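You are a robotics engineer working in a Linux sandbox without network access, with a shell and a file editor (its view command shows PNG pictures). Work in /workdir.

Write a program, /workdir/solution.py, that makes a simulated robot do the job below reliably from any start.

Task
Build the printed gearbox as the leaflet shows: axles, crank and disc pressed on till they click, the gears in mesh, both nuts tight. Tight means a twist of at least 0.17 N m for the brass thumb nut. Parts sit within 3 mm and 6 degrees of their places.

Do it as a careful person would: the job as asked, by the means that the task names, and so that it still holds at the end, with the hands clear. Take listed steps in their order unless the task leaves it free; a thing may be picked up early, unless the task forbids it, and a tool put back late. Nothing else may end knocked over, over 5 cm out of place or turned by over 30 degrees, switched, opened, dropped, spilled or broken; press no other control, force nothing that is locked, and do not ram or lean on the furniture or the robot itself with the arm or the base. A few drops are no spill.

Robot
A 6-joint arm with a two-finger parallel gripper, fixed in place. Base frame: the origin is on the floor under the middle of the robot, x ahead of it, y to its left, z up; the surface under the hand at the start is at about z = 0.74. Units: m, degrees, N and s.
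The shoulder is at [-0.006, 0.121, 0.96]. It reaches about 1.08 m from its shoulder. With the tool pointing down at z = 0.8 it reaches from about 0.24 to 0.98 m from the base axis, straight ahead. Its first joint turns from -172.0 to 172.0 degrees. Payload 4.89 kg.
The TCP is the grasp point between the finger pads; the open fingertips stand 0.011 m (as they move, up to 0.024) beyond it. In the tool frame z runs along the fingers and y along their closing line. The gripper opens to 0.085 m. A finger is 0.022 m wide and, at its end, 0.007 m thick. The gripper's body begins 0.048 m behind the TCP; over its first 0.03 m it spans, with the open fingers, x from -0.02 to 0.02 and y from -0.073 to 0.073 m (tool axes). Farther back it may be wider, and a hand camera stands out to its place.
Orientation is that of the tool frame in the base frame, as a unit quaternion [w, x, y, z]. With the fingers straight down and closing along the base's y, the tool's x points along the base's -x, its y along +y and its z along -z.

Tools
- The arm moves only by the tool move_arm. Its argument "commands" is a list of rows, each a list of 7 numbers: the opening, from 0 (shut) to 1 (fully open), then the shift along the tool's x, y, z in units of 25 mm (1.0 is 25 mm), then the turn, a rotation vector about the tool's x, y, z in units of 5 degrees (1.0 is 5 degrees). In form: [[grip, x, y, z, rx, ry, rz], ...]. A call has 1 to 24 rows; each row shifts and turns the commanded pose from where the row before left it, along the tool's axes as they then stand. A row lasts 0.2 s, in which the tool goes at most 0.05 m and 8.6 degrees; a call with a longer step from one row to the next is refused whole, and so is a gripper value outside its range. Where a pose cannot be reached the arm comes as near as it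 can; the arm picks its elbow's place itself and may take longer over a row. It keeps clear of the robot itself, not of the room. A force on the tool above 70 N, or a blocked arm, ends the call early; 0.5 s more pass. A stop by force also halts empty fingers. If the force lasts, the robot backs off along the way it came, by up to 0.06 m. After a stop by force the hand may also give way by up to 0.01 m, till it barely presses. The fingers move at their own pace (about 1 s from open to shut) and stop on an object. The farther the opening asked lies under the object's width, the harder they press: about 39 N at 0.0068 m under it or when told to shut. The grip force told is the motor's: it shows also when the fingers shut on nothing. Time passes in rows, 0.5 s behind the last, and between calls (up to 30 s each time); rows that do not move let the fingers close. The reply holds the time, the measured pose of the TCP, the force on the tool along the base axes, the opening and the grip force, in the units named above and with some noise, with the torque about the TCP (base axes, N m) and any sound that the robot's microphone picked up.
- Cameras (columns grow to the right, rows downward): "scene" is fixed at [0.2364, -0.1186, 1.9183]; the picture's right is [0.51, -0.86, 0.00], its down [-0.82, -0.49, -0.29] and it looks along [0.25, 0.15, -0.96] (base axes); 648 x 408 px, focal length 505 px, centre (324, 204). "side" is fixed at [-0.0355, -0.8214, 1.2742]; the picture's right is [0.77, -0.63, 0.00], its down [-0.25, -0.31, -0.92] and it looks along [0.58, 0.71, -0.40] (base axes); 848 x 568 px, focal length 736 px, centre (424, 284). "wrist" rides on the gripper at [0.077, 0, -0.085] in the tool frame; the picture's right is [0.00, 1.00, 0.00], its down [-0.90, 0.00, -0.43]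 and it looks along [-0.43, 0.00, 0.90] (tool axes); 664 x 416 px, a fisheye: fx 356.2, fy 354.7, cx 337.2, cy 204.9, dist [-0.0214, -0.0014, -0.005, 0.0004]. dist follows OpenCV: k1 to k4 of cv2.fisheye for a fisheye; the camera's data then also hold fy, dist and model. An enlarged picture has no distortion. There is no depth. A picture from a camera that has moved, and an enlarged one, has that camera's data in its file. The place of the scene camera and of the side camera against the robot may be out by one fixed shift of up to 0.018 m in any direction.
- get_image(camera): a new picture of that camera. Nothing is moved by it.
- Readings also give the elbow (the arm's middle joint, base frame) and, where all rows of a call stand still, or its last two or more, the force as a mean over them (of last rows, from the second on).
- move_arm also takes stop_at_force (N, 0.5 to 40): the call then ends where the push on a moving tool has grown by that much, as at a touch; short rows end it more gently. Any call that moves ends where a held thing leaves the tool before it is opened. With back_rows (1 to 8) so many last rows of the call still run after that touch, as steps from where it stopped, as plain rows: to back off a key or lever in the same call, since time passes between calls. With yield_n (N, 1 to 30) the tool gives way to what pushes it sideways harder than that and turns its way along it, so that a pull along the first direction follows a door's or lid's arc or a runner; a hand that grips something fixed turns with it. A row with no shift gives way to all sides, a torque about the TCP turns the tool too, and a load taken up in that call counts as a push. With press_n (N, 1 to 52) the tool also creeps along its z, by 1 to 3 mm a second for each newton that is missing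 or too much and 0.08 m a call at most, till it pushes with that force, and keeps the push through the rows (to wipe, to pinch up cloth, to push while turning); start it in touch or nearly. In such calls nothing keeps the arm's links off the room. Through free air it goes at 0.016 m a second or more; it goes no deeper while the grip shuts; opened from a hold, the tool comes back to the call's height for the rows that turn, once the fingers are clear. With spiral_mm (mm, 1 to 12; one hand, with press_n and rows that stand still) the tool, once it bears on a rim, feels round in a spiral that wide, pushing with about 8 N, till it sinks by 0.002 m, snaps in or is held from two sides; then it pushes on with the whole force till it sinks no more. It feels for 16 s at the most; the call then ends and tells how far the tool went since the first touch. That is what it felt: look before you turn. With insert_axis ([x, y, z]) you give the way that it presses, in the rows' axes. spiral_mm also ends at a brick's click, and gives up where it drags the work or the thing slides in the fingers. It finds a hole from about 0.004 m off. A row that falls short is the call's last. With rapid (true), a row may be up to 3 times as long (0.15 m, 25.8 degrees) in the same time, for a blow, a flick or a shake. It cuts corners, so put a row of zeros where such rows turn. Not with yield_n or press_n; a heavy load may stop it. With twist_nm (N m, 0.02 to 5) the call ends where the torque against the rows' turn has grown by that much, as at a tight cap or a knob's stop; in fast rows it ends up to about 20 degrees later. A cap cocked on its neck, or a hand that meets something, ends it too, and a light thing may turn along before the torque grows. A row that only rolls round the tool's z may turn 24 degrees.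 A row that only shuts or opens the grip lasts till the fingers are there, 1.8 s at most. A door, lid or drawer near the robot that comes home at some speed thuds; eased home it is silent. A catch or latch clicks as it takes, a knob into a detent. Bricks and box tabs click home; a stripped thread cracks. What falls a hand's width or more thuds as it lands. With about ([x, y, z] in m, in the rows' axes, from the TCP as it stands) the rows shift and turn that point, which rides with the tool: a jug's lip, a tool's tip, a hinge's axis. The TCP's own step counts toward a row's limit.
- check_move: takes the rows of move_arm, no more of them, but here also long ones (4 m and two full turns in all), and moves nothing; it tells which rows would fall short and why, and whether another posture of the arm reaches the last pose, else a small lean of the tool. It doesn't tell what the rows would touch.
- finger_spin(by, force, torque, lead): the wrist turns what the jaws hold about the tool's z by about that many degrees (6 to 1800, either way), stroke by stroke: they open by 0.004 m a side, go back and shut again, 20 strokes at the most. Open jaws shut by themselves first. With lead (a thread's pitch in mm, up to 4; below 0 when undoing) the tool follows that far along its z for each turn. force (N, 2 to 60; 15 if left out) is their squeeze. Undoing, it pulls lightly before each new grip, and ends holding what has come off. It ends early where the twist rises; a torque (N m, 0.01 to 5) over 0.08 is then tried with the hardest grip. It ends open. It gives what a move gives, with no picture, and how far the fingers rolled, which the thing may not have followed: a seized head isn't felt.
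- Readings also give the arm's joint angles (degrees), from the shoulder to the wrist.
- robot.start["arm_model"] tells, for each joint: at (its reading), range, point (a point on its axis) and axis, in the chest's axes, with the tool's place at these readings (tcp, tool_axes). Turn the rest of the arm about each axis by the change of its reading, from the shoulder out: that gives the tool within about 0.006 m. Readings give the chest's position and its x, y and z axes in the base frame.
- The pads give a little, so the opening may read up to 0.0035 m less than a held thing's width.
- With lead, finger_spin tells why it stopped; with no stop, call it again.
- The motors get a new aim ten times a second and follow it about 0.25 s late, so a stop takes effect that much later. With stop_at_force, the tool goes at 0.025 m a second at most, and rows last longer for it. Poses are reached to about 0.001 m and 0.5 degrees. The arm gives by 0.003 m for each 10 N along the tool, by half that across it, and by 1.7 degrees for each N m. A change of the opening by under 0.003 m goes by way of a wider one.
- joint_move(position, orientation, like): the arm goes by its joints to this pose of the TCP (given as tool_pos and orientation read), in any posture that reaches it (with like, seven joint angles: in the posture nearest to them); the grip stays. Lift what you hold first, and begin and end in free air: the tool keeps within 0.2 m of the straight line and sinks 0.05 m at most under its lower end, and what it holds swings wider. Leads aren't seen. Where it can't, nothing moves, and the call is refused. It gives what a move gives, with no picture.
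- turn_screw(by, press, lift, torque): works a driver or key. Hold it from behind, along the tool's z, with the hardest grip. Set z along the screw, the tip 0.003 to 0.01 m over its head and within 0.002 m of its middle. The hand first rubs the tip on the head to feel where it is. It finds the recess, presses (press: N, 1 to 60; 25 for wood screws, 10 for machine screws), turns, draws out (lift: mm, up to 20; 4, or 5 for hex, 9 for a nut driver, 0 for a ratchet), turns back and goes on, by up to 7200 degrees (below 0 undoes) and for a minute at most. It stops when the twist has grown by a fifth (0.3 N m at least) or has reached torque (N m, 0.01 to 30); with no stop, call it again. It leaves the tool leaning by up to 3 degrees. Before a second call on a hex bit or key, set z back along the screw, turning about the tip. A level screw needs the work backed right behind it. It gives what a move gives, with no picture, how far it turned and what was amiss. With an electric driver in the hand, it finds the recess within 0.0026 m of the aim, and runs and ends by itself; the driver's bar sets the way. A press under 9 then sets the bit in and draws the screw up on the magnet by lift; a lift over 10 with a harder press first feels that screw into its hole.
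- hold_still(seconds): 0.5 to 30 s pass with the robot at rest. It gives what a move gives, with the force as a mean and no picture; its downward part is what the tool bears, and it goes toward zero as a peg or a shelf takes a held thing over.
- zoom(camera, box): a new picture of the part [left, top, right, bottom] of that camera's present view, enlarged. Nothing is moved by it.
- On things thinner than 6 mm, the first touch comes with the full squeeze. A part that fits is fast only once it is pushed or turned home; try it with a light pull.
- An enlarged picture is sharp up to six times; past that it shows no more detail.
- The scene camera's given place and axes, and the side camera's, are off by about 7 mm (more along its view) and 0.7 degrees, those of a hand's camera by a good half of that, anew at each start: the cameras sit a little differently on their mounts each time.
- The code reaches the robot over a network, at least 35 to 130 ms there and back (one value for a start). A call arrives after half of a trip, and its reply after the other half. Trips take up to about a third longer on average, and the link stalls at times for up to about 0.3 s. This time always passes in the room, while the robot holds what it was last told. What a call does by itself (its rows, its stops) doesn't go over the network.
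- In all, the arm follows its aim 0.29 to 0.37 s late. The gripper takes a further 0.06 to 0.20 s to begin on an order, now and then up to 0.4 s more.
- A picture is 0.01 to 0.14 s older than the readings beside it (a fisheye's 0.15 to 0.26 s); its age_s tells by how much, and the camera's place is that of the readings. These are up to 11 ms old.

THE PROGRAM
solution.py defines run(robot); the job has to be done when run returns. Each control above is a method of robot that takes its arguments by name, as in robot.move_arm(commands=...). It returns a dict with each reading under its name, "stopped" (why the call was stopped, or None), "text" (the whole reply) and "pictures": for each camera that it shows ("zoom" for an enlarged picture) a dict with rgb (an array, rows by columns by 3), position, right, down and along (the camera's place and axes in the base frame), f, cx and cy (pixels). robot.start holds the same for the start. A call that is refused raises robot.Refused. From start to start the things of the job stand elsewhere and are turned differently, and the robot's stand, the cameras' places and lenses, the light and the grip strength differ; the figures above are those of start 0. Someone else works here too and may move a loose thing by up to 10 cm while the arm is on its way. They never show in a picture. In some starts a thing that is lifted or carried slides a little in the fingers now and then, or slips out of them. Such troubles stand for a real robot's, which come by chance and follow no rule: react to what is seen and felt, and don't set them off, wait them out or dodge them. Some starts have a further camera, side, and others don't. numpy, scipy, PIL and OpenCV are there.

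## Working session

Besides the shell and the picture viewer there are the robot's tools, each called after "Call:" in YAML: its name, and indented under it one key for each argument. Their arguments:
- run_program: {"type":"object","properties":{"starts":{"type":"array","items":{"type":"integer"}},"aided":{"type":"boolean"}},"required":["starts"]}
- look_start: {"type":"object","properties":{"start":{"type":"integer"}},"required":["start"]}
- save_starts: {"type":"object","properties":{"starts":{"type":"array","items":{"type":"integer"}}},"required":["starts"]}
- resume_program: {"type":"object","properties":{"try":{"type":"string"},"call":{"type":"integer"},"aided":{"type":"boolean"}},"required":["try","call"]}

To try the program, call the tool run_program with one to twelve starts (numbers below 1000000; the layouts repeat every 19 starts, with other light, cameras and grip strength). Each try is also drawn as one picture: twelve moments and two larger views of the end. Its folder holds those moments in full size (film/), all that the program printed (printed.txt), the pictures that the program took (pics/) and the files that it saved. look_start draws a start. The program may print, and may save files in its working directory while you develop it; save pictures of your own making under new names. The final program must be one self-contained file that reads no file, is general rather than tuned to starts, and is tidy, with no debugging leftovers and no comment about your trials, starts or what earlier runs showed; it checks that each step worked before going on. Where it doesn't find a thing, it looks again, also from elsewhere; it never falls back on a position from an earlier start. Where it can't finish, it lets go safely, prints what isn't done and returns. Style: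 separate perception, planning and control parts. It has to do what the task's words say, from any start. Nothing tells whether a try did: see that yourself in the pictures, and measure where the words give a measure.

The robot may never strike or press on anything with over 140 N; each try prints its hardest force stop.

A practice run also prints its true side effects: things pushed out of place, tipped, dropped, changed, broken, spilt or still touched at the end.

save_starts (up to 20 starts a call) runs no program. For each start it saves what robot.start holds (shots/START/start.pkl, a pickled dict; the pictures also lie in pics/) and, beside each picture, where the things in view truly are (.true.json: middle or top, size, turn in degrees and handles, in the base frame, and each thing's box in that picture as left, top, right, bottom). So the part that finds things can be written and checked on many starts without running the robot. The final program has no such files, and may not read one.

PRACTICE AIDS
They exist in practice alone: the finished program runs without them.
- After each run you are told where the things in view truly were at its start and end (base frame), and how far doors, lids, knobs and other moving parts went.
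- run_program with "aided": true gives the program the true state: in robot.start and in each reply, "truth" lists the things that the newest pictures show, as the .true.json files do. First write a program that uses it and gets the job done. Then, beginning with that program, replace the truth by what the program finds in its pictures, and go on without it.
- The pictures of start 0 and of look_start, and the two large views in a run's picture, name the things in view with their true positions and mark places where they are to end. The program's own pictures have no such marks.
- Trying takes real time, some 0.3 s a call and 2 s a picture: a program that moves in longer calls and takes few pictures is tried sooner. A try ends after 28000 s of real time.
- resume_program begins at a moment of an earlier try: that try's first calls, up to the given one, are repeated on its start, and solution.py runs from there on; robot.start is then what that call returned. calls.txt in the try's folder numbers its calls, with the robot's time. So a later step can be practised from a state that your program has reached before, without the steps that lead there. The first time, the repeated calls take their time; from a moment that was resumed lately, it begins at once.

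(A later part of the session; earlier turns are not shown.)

Call:
run_program:
  starts: [1,2,3,4,6,7,8,9]

```text
start 1: the program ran to its end; ended at 719 s after 273 calls; force stops 0; side effects: none; picture: runs/014_start1/film.png
truly, at the start (base frame, m): gearbox base middle [0.584, 0.17, 0.785], turned -14.0 degrees; short spacer middle [0.756, 0.275, 0.744], turned -75.0 degrees; medium spacer middle [0.643, 0.639, 0.749], turned 138.0 degrees; long spacer middle [0.902, 0.464, 0.753], turned 113.0 degrees; medium spacer middle [0.793, 0.284, 0.749], turned -6.0 degrees; short spacer middle [0.475, 0.469, 0.744], turned -60.0 degrees; orange tall pinion middle [0.659, -0.039, 0.779], turned -105.0 degrees; blue double gear middle [0.927, -0.163, 0.749], turned -10.0 degrees; green double gear middle [0.482, -0.02, 0.749], turned 12.0 degrees; red output gear middle [0.699, -0.194, 0.765], turned -168.0 degrees; bridge bar middle [0.778, -0.135, 0.762], turned -90.0 degrees; bridge pillar middle [0.838, 0.602, 0.763], turned 173.0 degrees; bridge pillar middle [0.604, 0.522, 0.769], turned -150.0 degrees; steel axle middle [0.766, 0.545, 0.781], turned -90.0 degrees; steel axle middle [0.766, 0.485, 0.781], turned -90.0 degrees; steel axle middle [0.766, 0.425, 0.781], turned -90.0 degrees
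truly, at the end (base frame, m): gearbox base middle [0.584, 0.17, 0.785], turned -14.0 degrees; short spacer middle [0.756, 0.275, 0.744], turned -75.0 degrees; medium spacer middle [0.643, 0.639, 0.749], turned 138.0 degrees; long spacer middle [0.902, 0.464, 0.753], turned 113.0 degrees; medium spacer middle [0.793, 0.284, 0.749], turned -6.0 degrees; short spacer middle [0.475, 0.469, 0.744], turned -60.0 degrees; orange tall pinion middle [0.659, -0.039, 0.779], turned -105.0 degrees; blue double gear middle [0.927, -0.163, 0.749], turned -10.0 degrees; green double gear middle [0.482, -0.02, 0.749], turned 12.0 degrees; red output gear middle [0.699, -0.194, 0.765], turned -168.0 degrees; bridge bar middle [0.778, -0.135, 0.762], turned -90.0 degrees; bridge pillar middle [0.838, 0.602, 0.763], turned 173.0 degrees; bridge pillar middle [0.604, 0.521, 0.769], turned -150.0 degrees; steel axle middle [0.605, 0.164, 0.766], turned -102.0 degrees; steel axle middle [0.584, 0.157, 0.766], turned -100.0 degrees; steel axle middle [0.565, 0.174, 0.783], turned -120.0 degrees
244 the axle at x = 19 mm: it stuck 19 mm above its place
254 the axle at x = 19 mm: it could not be lined up
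338 the axle at x = 19 mm: it does not show on its pin
428 the axle at x = 19 mm: it stuck 10 mm above its place
507 the axle at x = 19 mm: it does not show on its pin
657 the axle at x = 19 mm: there is no way to look at the axle
679 the axle at x = 19 mm: there is no way to look at the axle
700 the axle at x = 19 mm: there is no way to look at the axle
719 Not done: the axle at x = 19 mm, the axle at x = 58 mm, the short spacer at x = -19 mm, the medium spacer at x = 19 mm, the long spacer at x = 58 mm, the pinion at x = -58 mm, the blue gear at x = -19 mm, the green gear at x = 19 mm, the output gear at x = 58 mm, the pillar at x = -104 mm, the pillar at x = 104 mm, the medium spacer at x = -19 mm, the short spacer at x = 19 mm, the bridge bar at x = 0 mm, the thumb nut at x = -104 mm, the thumb nut at x = 104 mm, the crank at x = -58 mm, the disc at x = 58 mm

start 2: the program ran to its end; ended at 524 s after 226 calls; force stops 0; side effects: none; picture: runs/014_start2/film.png
truly, at the start (base frame, m): gearbox base middle [0.544, 0.06, 0.785], turned -1.0 degrees; short spacer middle [0.543, 0.426, 0.744], turned 61.0 degrees; medium spacer middle [0.721, 0.452, 0.755], turned -15.0 degrees; long spacer middle [0.821, 0.023, 0.753], turned 104.0 degrees; medium spacer middle [0.929, 0.437, 0.749], turned 45.0 degrees; short spacer middle [0.637, 0.317, 0.75], turned -82.0 degrees; orange tall pinion middle [0.707, -0.121, 0.779], turned 1.0 degrees; blue double gear middle [0.746, -0.436, 0.749], turned -154.0 degrees; green double gear middle [0.76, -0.019, 0.749], turned -173.0 degrees; red output gear middle [0.528, -0.198, 0.759], turned -104.0 degrees; bridge bar middle [0.778, -0.235, 0.762], turned -90.0 degrees; bridge pillar middle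 [0.814, 0.11, 0.763], turned 74.0 degrees; bridge pillar middle [0.65, 0.564, 0.763], turned 176.0 degrees; steel axle middle [0.763, 0.435, 0.781], turned -91.0 degrees; steel axle middle [0.762, 0.375, 0.781], turned -91.0 degrees; steel axle middle [0.76, 0.315, 0.781], turned -91.0 degrees
truly, at the end (base frame, m): gearbox base middle [0.543, 0.06, 0.785], turned -1.0 degrees; short spacer middle [0.543, 0.426, 0.744], turned 61.0 degrees; medium spacer middle [0.721, 0.452, 0.755], turned -16.0 degrees; long spacer middle [0.821, 0.023, 0.753], turned 104.0 degrees; medium spacer middle [0.929, 0.437, 0.749], turned 45.0 degrees; short spacer middle [0.637, 0.317, 0.75], turned -82.0 degrees; orange tall pinion middle [0.707, -0.121, 0.779], turned 1.0 degrees; blue double gear middle [0.746, -0.436, 0.749], turned -154.0 degrees; green double gear middle [0.76, -0.019, 0.749], turned -173.0 degrees; red output gear middle [0.528, -0.198, 0.759], turned -104.0 degrees; bridge bar middle [0.778, -0.235, 0.762], turned -90.0 degrees; bridge pillar middle [0.814, 0.11, 0.763], turned 74.0 degrees; bridge pillar middle [0.65, 0.564, 0.763], turned 176.0 degrees; steel axle middle [0.6, 0.065, 0.766], turned -92.0 degrees; steel axle middle [0.562, 0.06, 0.783], turned -107.0 degrees; steel axle middle [0.524, 0.061, 0.783], turned -108.0 degrees
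285 the axle at x = 58 mm: it stuck 13 mm above its place
354 the axle at x = 58 mm: it does not show on its pin
424 the axle at x = 58 mm: no axle can be gripped
441 the axle at x = 58 mm: no axle can be gripped
458 the axle at x = 58 mm: no axle can be gripped
474 the axle at x = 58 mm: no axle can be gripped
491 the axle at x = 58 mm: no axle can be gripped
510 the axle at x = 58 mm: no axle can be gripped
524 Not done: the axle at x = 58 mm, the short spacer at x = -19 mm, the medium spacer at x = 19 mm, the long spacer at x = 58 mm, the pinion at x = -58 mm, the blue gear at x = -19 mm, the green gear at x = 19 mm, the output gear at x = 58 mm, the pillar at x = -104 mm, the pillar at x = 104 mm, the medium spacer at x = -19 mm, the short spacer at x = 19 mm, the bridge bar at x = 0 mm, the thumb nut at x = -104 mm, the thumb nut at x = 104 mm, the crank at x = -58 mm, the disc at x = 58 mm

start 3: the program ran to its end; ended at 857 s after 322 calls; force stops 0; side effects: none; picture: runs/014_start3/film.png
truly, at the start (base frame, m): gearbox base middle [0.612, 0.012, 0.785], turned -90.0 degrees; short spacer middle [0.619, 0.507, 0.744], turned 105.0 degrees; medium spacer middle [0.539, 0.096, 0.749], turned -27.0 degrees; long spacer middle [0.597, 0.416, 0.759], turned 74.0 degrees; medium spacer middle [0.516, -0.092, 0.749], turned 41.0 degrees; short spacer middle [0.464, 0.134, 0.744], turned -91.0 degrees; orange tall pinion middle [0.538, 0.003, 0.773], turned -4.0 degrees; blue double gear middle [0.91, -0.263, 0.749], turned -42.0 degrees; green double gear middle [0.715, 0.081, 0.749], turned 34.0 degrees; red output gear middle [0.457, -0.172, 0.759], turned 99.0 degrees; bridge bar middle [0.728, -0.285, 0.762], turned -90.0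 degrees; bridge pillar middle [0.774, 0.357, 0.763], turned 120.0 degrees; bridge pillar middle [0.72, 0.239, 0.769], turned 17.0 degrees; steel axle middle [0.693, 0.404, 0.781], turned -91.0 degrees; steel axle middle [0.693, 0.344, 0.781], turned -91.0 degrees; steel axle middle [0.692, 0.284, 0.781], turned -91.0 degrees
truly, at the end (base frame, m): gearbox base middle [0.61, 0.014, 0.785], turned -90.0 degrees; short spacer middle [0.619, 0.507, 0.744], turned 105.0 degrees; medium spacer middle [0.539, 0.096, 0.749], turned -27.0 degrees; long spacer middle [0.597, 0.416, 0.759], turned 74.0 degrees; medium spacer middle [0.516, -0.092, 0.749], turned 41.0 degrees; short spacer middle [0.464, 0.134, 0.744], turned -91.0 degrees; orange tall pinion middle [0.538, 0.003, 0.773], turned -4.0 degrees; blue double gear middle [0.91, -0.263, 0.749], turned -42.0 degrees; green double gear middle [0.715, 0.081, 0.749], turned 34.0 degrees; red output gear middle [0.457, -0.172, 0.759], turned 99.0 degrees; bridge bar middle [0.728, -0.285, 0.762], turned -90.0 degrees; bridge pillar middle [0.774, 0.357, 0.763], turned 120.0 degrees; bridge pillar middle [0.72, 0.238, 0.769], turned 17.0 degrees; steel axle middle [0.581, -0.05, 0.766], turned -142.0 degrees; steel axle middle [0.61, 0.034, 0.783], turned 165.0 degrees; steel axle middle [0.609, 0.072, 0.783], turned 169.0 degrees
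137 the axle at x = -58 mm: it sits 12 mm too high
169 the axle at x = -58 mm: it stuck 12 mm above its place
225 the axle at x = -58 mm: it stuck 23 mm above its place
235 the axle at x = -58 mm: it could not be lined up
319 the axle at x = -58 mm: it does not show on its pin
403 the axle at x = -58 mm: it stuck 19 mm above its place
537 the axle at x = 19 mm: it sits 11 mm too high
568 the axle at x = 19 mm: it stuck 10 mm above its place
624 the axle at x = 19 mm: it stuck 23 mm above its place
678 the axle at x = 19 mm: it stuck 19 mm above its place
682 the axle at x = 19 mm: the axle slipped out of the fingers
822 the axle at x = 19 mm: there is no way to look at the axle
845 the axle at x = 19 mm: there is no way to look at the axle
850 the axle at x = 19 mm: there is no way to look at the axle
857 Not done: the axle at x = 19 mm, the axle at x = 58 mm, the short spacer at x = -19 mm, the medium spacer at x = 19 mm, the long spacer at x = 58 mm, the pinion at x = -58 mm, the blue gear at x = -19 mm, the green gear at x = 19 mm, the output gear at x = 58 mm, the pillar at x = -104 mm, the pillar at x = 104 mm, the medium spacer at x = -19 mm, the short spacer at x = 19 mm, the bridge bar at x = 0 mm, the thumb nut at x = -104 mm, the thumb nut at x = 104 mm, the crank at x = -58 mm, the disc at x = 58 mm

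start 4: the program ran to its end; ended at 2372 s after 586 calls; force stops 0; side effects: none; picture: runs/014_start4/film.png
truly, at the start (base frame, m): gearbox base middle [0.578, 0.091, 0.785], turned 12.0 degrees; short spacer middle [0.7, 0.286, 0.75], turned -154.0 degrees; medium spacer middle [0.88, 0.485, 0.749], turned -34.0 degrees; long spacer middle [0.536, 0.274, 0.753], turned -98.0 degrees; medium spacer middle [0.712, 0.229, 0.755], turned 18.0 degrees; short spacer middle [0.733, 0.094, 0.744], turned 59.0 degrees; orange tall pinion middle [0.638, -0.02, 0.773], turned -107.0 degrees; blue double gear middle [0.47, -0.181, 0.749], turned -39.0 degrees; green double gear middle [0.728, -0.223, 0.755], turned 102.0 degrees; red output gear middle [0.763, 0.019, 0.759], turned -78.0 degrees; bridge bar middle [0.809, -0.236, 0.762], turned -86.0 degrees; bridge pillar middle [0.649, 0.372, 0.769], turned -5.0 degrees; bridge pillar middle [0.795, 0.338, 0.769], turned 117.0 degrees; steel axle middle [0.766, 0.445, 0.781], turned -90.0 degrees; steel axle middle [0.766, 0.385, 0.781], turned -90.0 degrees; steel axle middle [0.766, 0.325, 0.781], turned -90.0 degrees
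truly, at the end (base frame, m): gearbox base middle [0.577, 0.092, 0.785], turned 12.0 degrees; short spacer middle [0.596, 0.096, 0.802], turned -158.0 degrees; medium spacer middle [0.559, 0.089, 0.798], turned -23.0 degrees; long spacer middle [0.634, 0.104, 0.775], turned -100.0 degrees; medium spacer middle [0.596, 0.096, 0.771], turned 4.0 degrees; short spacer middle [0.558, 0.088, 0.766], turned 70.0 degrees; orange tall pinion middle [0.52, 0.08, 0.795], turned -89.0 degrees; blue double gear middle [0.558, 0.089, 0.78], turned 33.0 degrees; green double gear middle [0.597, 0.096, 0.789], turned 124.0 degrees; red output gear middle [0.634, 0.104, 0.808], turned -69.0 degrees; bridge bar middle [0.578, 0.092, 0.812], turned 12.0 degrees; bridge pillar middle [0.475, 0.071, 0.785], turned -9.0 degrees; bridge pillar middle [0.679, 0.113, 0.785], turned 116.0 degrees; steel axle middle [0.634, 0.104, 0.783], turned -108.0 degrees; steel axle middle [0.596, 0.096, 0.783], turned -93.0 degrees; steel axle middle [0.558, 0.088, 0.783], turned -93.0 degrees
296 the medium spacer at x = 19 mm: the medium spacer is no longer there
1739 the thumb nut at x = 104 mm: it did not come tight
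2229 the thumb nut at x = 104 mm: it did not come tight
2372 The gearbox is built.

start 6: the program ran to its end; ended at 1321 s after 570 calls; force stops 0; side effects: none; picture: runs/014_start6/film.png
truly, at the start (base frame, m): gearbox base middle [0.752, 0.272, 0.785], turned 22.0 degrees; short spacer middle [0.562, 0.626, 0.744], turned 81.0 degrees; medium spacer middle [0.506, 0.718, 0.749], turned 31.0 degrees; long spacer middle [0.331, 0.59, 0.753], turned -176.0 degrees; medium spacer middle [0.681, 0.407, 0.749], turned 168.0 degrees; short spacer middle [0.55, 0.209, 0.744], turned -14.0 degrees; orange tall pinion middle [0.963, 0.023, 0.779], turned -134.0 degrees; blue double gear middle [0.782, -0.094, 0.749], turned 23.0 degrees; green double gear middle [0.606, 0.135, 0.749], turned 31.0 degrees; red output gear middle [0.851, 0.159, 0.765], turned 69.0 degrees; bridge bar middle [0.964, 0.136, 0.762], turned -45.0 degrees; bridge pillar middle [0.623, 0.541, 0.763], turned 11.0 degrees; bridge pillar middle [0.38, 0.477, 0.769], turned 114.0 degrees; steel axle middle [0.474, 0.609, 0.781], turned -45.0 degrees; steel axle middle [0.517, 0.566, 0.781], turned -45.0 degrees; steel axle middle [0.559, 0.524, 0.781], turned -45.0 degrees
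truly, at the end (base frame, m): gearbox base middle [0.751, 0.272, 0.785], turned 22.0 degrees; short spacer middle [0.769, 0.279, 0.802], turned 59.0 degrees; medium spacer middle [0.733, 0.264, 0.798], turned 8.0 degrees; long spacer middle [0.805, 0.294, 0.775], turned 146.0 degrees; medium spacer middle [0.769, 0.279, 0.771], turned 162.0 degrees; short spacer middle [0.733, 0.264, 0.766], turned -7.0 degrees; orange tall pinion middle [0.697, 0.249, 0.795], turned -83.0 degrees; blue double gear middle [0.733, 0.264, 0.78], turned 73.0 degrees; green double gear middle [0.769, 0.279, 0.789], turned 67.0 degrees; red output gear middle [0.805, 0.293, 0.808], turned 98.0 degrees; bridge bar middle [0.751, 0.272, 0.812], turned 22.0 degrees; bridge pillar middle [0.655, 0.231, 0.785], turned 3.0 degrees; bridge pillar middle [0.848, 0.311, 0.785], turned 92.0 degrees; steel axle middle [0.805, 0.294, 0.783], turned -68.0 degrees; steel axle middle [0.769, 0.279, 0.783], turned -67.0 degrees; steel axle middle [0.733, 0.264, 0.783], turned -52.0 degrees
554 the output gear at x = 58 mm: the output gear is no longer there
1321 The gearbox is built.

start 7: the program ran to its end; ended at 548 s after 206 calls; force stops 0; side effects: none; picture: runs/014_start7/film.png
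truly, at the start (base frame, m): gearbox base middle [0.564, 0.098, 0.785], turned -92.0 degrees; short spacer middle [0.6, 0.402, 0.75], turned 79.0 degrees; medium spacer middle [0.649, 0.137, 0.749], turned -131.0 degrees; long spacer middle [0.756, 0.456, 0.753], turned 92.0 degrees; medium spacer middle [0.682, 0.011, 0.749], turned 77.0 degrees; short spacer middle [0.742, 0.128, 0.744], turned 135.0 degrees; orange tall pinion middle [0.762, -0.168, 0.773], turned 51.0 degrees; blue double gear middle [0.861, -0.143, 0.749], turned -2.0 degrees; green double gear middle [0.458, -0.105, 0.749], turned -6.0 degrees; red output gear middle [0.315, -0.249, 0.759], turned 59.0 degrees; bridge bar middle [0.678, -0.185, 0.762], turned -90.0 degrees; bridge pillar middle [0.777, 0.386, 0.763], turned 8.0 degrees; bridge pillar middle [0.357, 0.374, 0.763], turned 33.0 degrees; steel axle middle [0.666, 0.495, 0.781], turned -90.0 degrees; steel axle middle [0.666, 0.435, 0.781], turned -90.0 degrees; steel axle middle [0.666, 0.375, 0.781], turned -90.0 degrees
truly, at the end (base frame, m): gearbox base middle [0.564, 0.098, 0.785], turned -92.0 degrees; short spacer middle [0.6, 0.402, 0.75], turned 79.0 degrees; medium spacer middle [0.649, 0.137, 0.749], turned -131.0 degrees; long spacer middle [0.756, 0.456, 0.753], turned 92.0 degrees; medium spacer middle [0.682, 0.011, 0.749], turned 77.0 degrees; short spacer middle [0.742, 0.128, 0.744], turned 135.0 degrees; orange tall pinion middle [0.762, -0.168, 0.773], turned 51.0 degrees; blue double gear middle [0.861, -0.143, 0.749], turned -2.0 degrees; green double gear middle [0.458, -0.105, 0.749], turned -6.0 degrees; red output gear middle [0.315, -0.249, 0.759], turned 59.0 degrees; bridge bar middle [0.678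, -0.185, 0.762], turned -90.0 degrees; bridge pillar middle [0.777, 0.386, 0.763], turned 8.0 degrees; bridge pillar middle [0.357, 0.374, 0.763], turned 33.0 degrees; steel axle middle [0.666, 0.495, 0.781], turned -90.0 degrees; steel axle middle [0.666, 0.435, 0.781], turned -90.0 degrees; steel axle middle [0.667, 0.193, 0.775], turned -84.0 degrees
180 the axle at x = -58 mm: it stuck 16 mm above its place
237 the axle at x = -58 mm: it stuck 9 mm above its place
298 the axle at x = -58 mm: it stuck 7 mm above its place
308 the axle at x = -58 mm: it could not be lined up
360 the axle at x = -58 mm: it stuck 6 mm above its place
425 the axle at x = -58 mm: it does not show on its pin
516 the axle at x = -58 mm: it stuck 12 mm above its place
526 the axle at x = -58 mm: it could not be lined up
548 Not done: the axle at x = -58 mm, the axle at x = -19 mm, the axle at x = 19 mm, the axle at x = 58 mm, the short spacer at x = -19 mm, the medium spacer at x = 19 mm, the long spacer at x = 58 mm, the pinion at x = -58 mm, the blue gear at x = -19 mm, the green gear at x = 19 mm, the output gear at x = 58 mm, the pillar at x = -104 mm, the pillar at x = 104 mm, the medium spacer at x = -19 mm, the short spacer at x = 19 mm, the bridge bar at x = 0 mm, the thumb nut at x = -104 mm, the thumb nut at x = 104 mm, the crank at x = -58 mm, the disc at x = 58 mm

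start 8: the program ran to its end; ended at 806 s after 307 calls; force stops 0; side effects: none; picture: runs/014_start8/film.png
truly, at the start (base frame, m): gearbox base middle [0.659, -0.019, 0.785], turned 21.0 degrees; short spacer middle [0.572, 0.209, 0.744], turned 126.0 degrees; medium spacer middle [0.885, 0.336, 0.749], turned -10.0 degrees; long spacer middle [0.655, 0.164, 0.759], turned 81.0 degrees; medium spacer middle [0.578, 0.116, 0.749], turned -78.0 degrees; short spacer middle [0.842, 0.386, 0.75], turned -94.0 degrees; orange tall pinion middle [0.684, -0.338, 0.779], turned 163.0 degrees; blue double gear middle [0.844, -0.073, 0.749], turned -111.0 degrees; green double gear middle [0.561, -0.298, 0.749], turned -78.0 degrees; red output gear middle [0.941, -0.318, 0.759], turned 65.0 degrees; bridge bar middle [0.828, -0.335, 0.762], turned -90.0 degrees; bridge pillar middle [0.737, 0.292, 0.769], turned 104.0 degrees; bridge pillar middle [0.918, 0.277, 0.763], turned 130.0 degrees; steel axle middle [0.816, 0.345, 0.781], turned -90.0 degrees; steel axle middle [0.816, 0.285, 0.781], turned -90.0 degrees; steel axle middle [0.816, 0.225, 0.781], turned -90.0 degrees
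truly, at the end (base frame, m): gearbox base middle [0.657, -0.02, 0.785], turned 21.0 degrees; short spacer middle [0.572, 0.209, 0.744], turned 126.0 degrees; medium spacer middle [0.885, 0.336, 0.749], turned -10.0 degrees; long spacer middle [0.655, 0.164, 0.759], turned 81.0 degrees; medium spacer middle [0.578, 0.116, 0.749], turned -78.0 degrees; short spacer middle [0.842, 0.386, 0.75], turned -94.0 degrees; orange tall pinion middle [0.684, -0.338, 0.779], turned 163.0 degrees; blue double gear middle [0.844, -0.073, 0.749], turned -111.0 degrees; green double gear middle [0.561, -0.298, 0.749], turned -78.0 degrees; red output gear middle [0.941, -0.318, 0.759], turned 65.0 degrees; bridge bar middle [0.828, -0.335, 0.762], turned -90.0 degrees; bridge pillar middle [0.737, 0.292, 0.769], turned 104.0 degrees; bridge pillar middle [0.918, 0.277, 0.763], turned 130.0 degrees; steel axle middle [0.639, -0.027, 0.783], turned -84.0 degrees; steel axle middle [0.617, -0.023, 0.766], turned -66.0 degrees; steel axle middle [0.603, -0.041, 0.783], turned -69.0 degrees
164 the axle at x = -58 mm: it stuck 14 mm above its place
174 the axle at x = -58 mm: it could not be lined up
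257 the axle at x = -58 mm: it does not show on its pin
411 the axle at x = -19 mm: it does not show on its pin
532 the axle at x = 19 mm: no axle can be gripped
563 the axle at x = 19 mm: no axle can be gripped
594 the axle at x = 19 mm: no axle can be gripped
706 the axle at x = 19 mm: there is no way to look at the axle
744 the axle at x = 19 mm: there is no way to look at the axle
760 the axle at x = 19 mm: there is no way to look at the axle
778 the axle at x = 19 mm: there is no way to look at the axle
793 the axle at x = 19 mm: there is no way to look at the axle
806 Not done: the axle at x = 19 mm, the axle at x = 58 mm, the short spacer at x = -19 mm, the medium spacer at x = 19 mm, the long spacer at x = 58 mm, the pinion at x = -58 mm, the blue gear at x = -19 mm, the green gear at x = 19 mm, the output gear at x = 58 mm, the pillar at x = -104 mm, the pillar at x = 104 mm, the medium spacer at x = -19 mm, the short spacer at x = 19 mm, the bridge bar at x = 0 mm, the thumb nut at x = -104 mm, the thumb nut at x = 104 mm, the crank at x = -58 mm, the disc at x = 58 mm

start 9: the program ran to its end; ended at 472 s after 191 calls; force stops 0; side effects: none; picture: runs/014_start9/film.png
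truly, at the start (base frame, m): gearbox base middle [0.504, 0.052, 0.785], turned 63.0 degrees; short spacer middle [0.443, 0.493, 0.744], turned -179.0 degrees; medium spacer middle [0.635, 0.486, 0.755], turned 154.0 degrees; long spacer middle [0.45, 0.554, 0.753], turned -75.0 degrees; medium spacer middle [0.409, 0.341, 0.749], turned 146.0 degrees; short spacer middle [0.599, 0.377, 0.75], turned -84.0 degrees; orange tall pinion middle [0.746, -0.265, 0.773], turned -78.0 degrees; blue double gear middle [0.306, -0.234, 0.749], turned -119.0 degrees; green double gear middle [0.707, 0.027, 0.749], turned -105.0 degrees; red output gear middle [0.541, -0.239, 0.765], turned -114.0 degrees; bridge bar middle [0.678, -0.235, 0.762], turned -90.0 degrees; bridge pillar middle [0.625, 0.417, 0.769], turned -54.0 degrees; bridge pillar middle [0.422, 0.391, 0.763], turned -152.0 degrees; steel axle middle [0.666, 0.445, 0.781], turned -90.0 degrees; steel axle middle [0.666, 0.385, 0.781], turned -90.0 degrees; steel axle middle [0.666, 0.325, 0.781], turned -90.0 degrees
truly, at the end (base frame, m): gearbox base middle [0.503, 0.052, 0.785], turned 62.0 degrees; short spacer middle [0.443, 0.493, 0.744], turned -179.0 degrees; medium spacer middle [0.635, 0.486, 0.755], turned 154.0 degrees; long spacer middle [0.45, 0.554, 0.753], turned -75.0 degrees; medium spacer middle [0.409, 0.341, 0.749], turned 146.0 degrees; short spacer middle [0.599, 0.377, 0.75], turned -84.0 degrees; orange tall pinion middle [0.746, -0.265, 0.773], turned -78.0 degrees; blue double gear middle [0.306, -0.234, 0.749], turned -119.0 degrees; green double gear middle [0.707, 0.027, 0.749], turned -105.0 degrees; red output gear middle [0.541, -0.239, 0.765], turned -114.0 degrees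; bridge bar middle [0.678, -0.235, 0.762], turned -90.0 degrees; bridge pillar middle [0.625, 0.417, 0.769], turned -54.0 degrees; bridge pillar middle [0.422, 0.391, 0.763], turned -152.0 degrees; steel axle middle [0.53, 0.103, 0.784], turned -62.0 degrees; steel axle middle [0.512, 0.069, 0.783], turned -43.0 degrees; steel axle middle [0.494, 0.034, 0.783], turned -43.0 degrees
172 the axle at x = -58 mm: it stuck 16 mm above its place
326 the axle at x = 58 mm: the axle slipped out of the fingers
417 the axle at x = 58 mm: there is no way to look at the axle
442 the axle at x = 58 mm: there is no way to look at the axle
446 the axle at x = 58 mm: there is no way to look at the axle
450 the axle at x = 58 mm: there is no way to look at the axle
455 the axle at x = 58 mm: there is no way to look at the axle
460 the axle at x = 58 mm: there is no way to look at the axle
465 the axle at x = 58 mm: there is no way to look at the axle
472 Not done: the axle at x = 58 mm, the short spacer at x = -19 mm, the medium spacer at x = 19 mm, the long spacer at x = 58 mm, the pinion at x = -58 mm, the blue gear at x = -19 mm, the green gear at x = 19 mm, the output gear at x = 58 mm, the pillar at x = -104 mm, the pillar at x = 104 mm, the medium spacer at x = -19 mm, the short spacer at x = 19 mm, the bridge bar at x = 0 mm, the thumb nut at x = -104 mm, the thumb nut at x = 104 mm, the crank at x = -58 mm, the disc at x = 58 mm
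```

```bash
cd /workdir; wc -l src/*.py; ls runs | tail -30
```

```text
   23 src/a_head.py
  257 src/b_geom.py
   88 src/b_models.py
  271 src/c_view.py
  250 src/d_find.py
  159 src/e_arm.py
  194 src/e_plan.py
  106 src/f_ctl.py
  152 src/g_scout.py
  303 src/h_build.py
 1803 total
010_start1
010_start2
010_start3
010_start4
010_start5
010_start6
010_start7
010_start8
010_start9
011_start10
011_start11
011_start12
011_start13
011_start14
011_start15
011_start16
011_start17
011_start18
012_start0
012_start2
012_start3
012_start4
014_start1
014_start2
014_start3
014_start4
014_start6
014_start7
014_start8
014_start9
```

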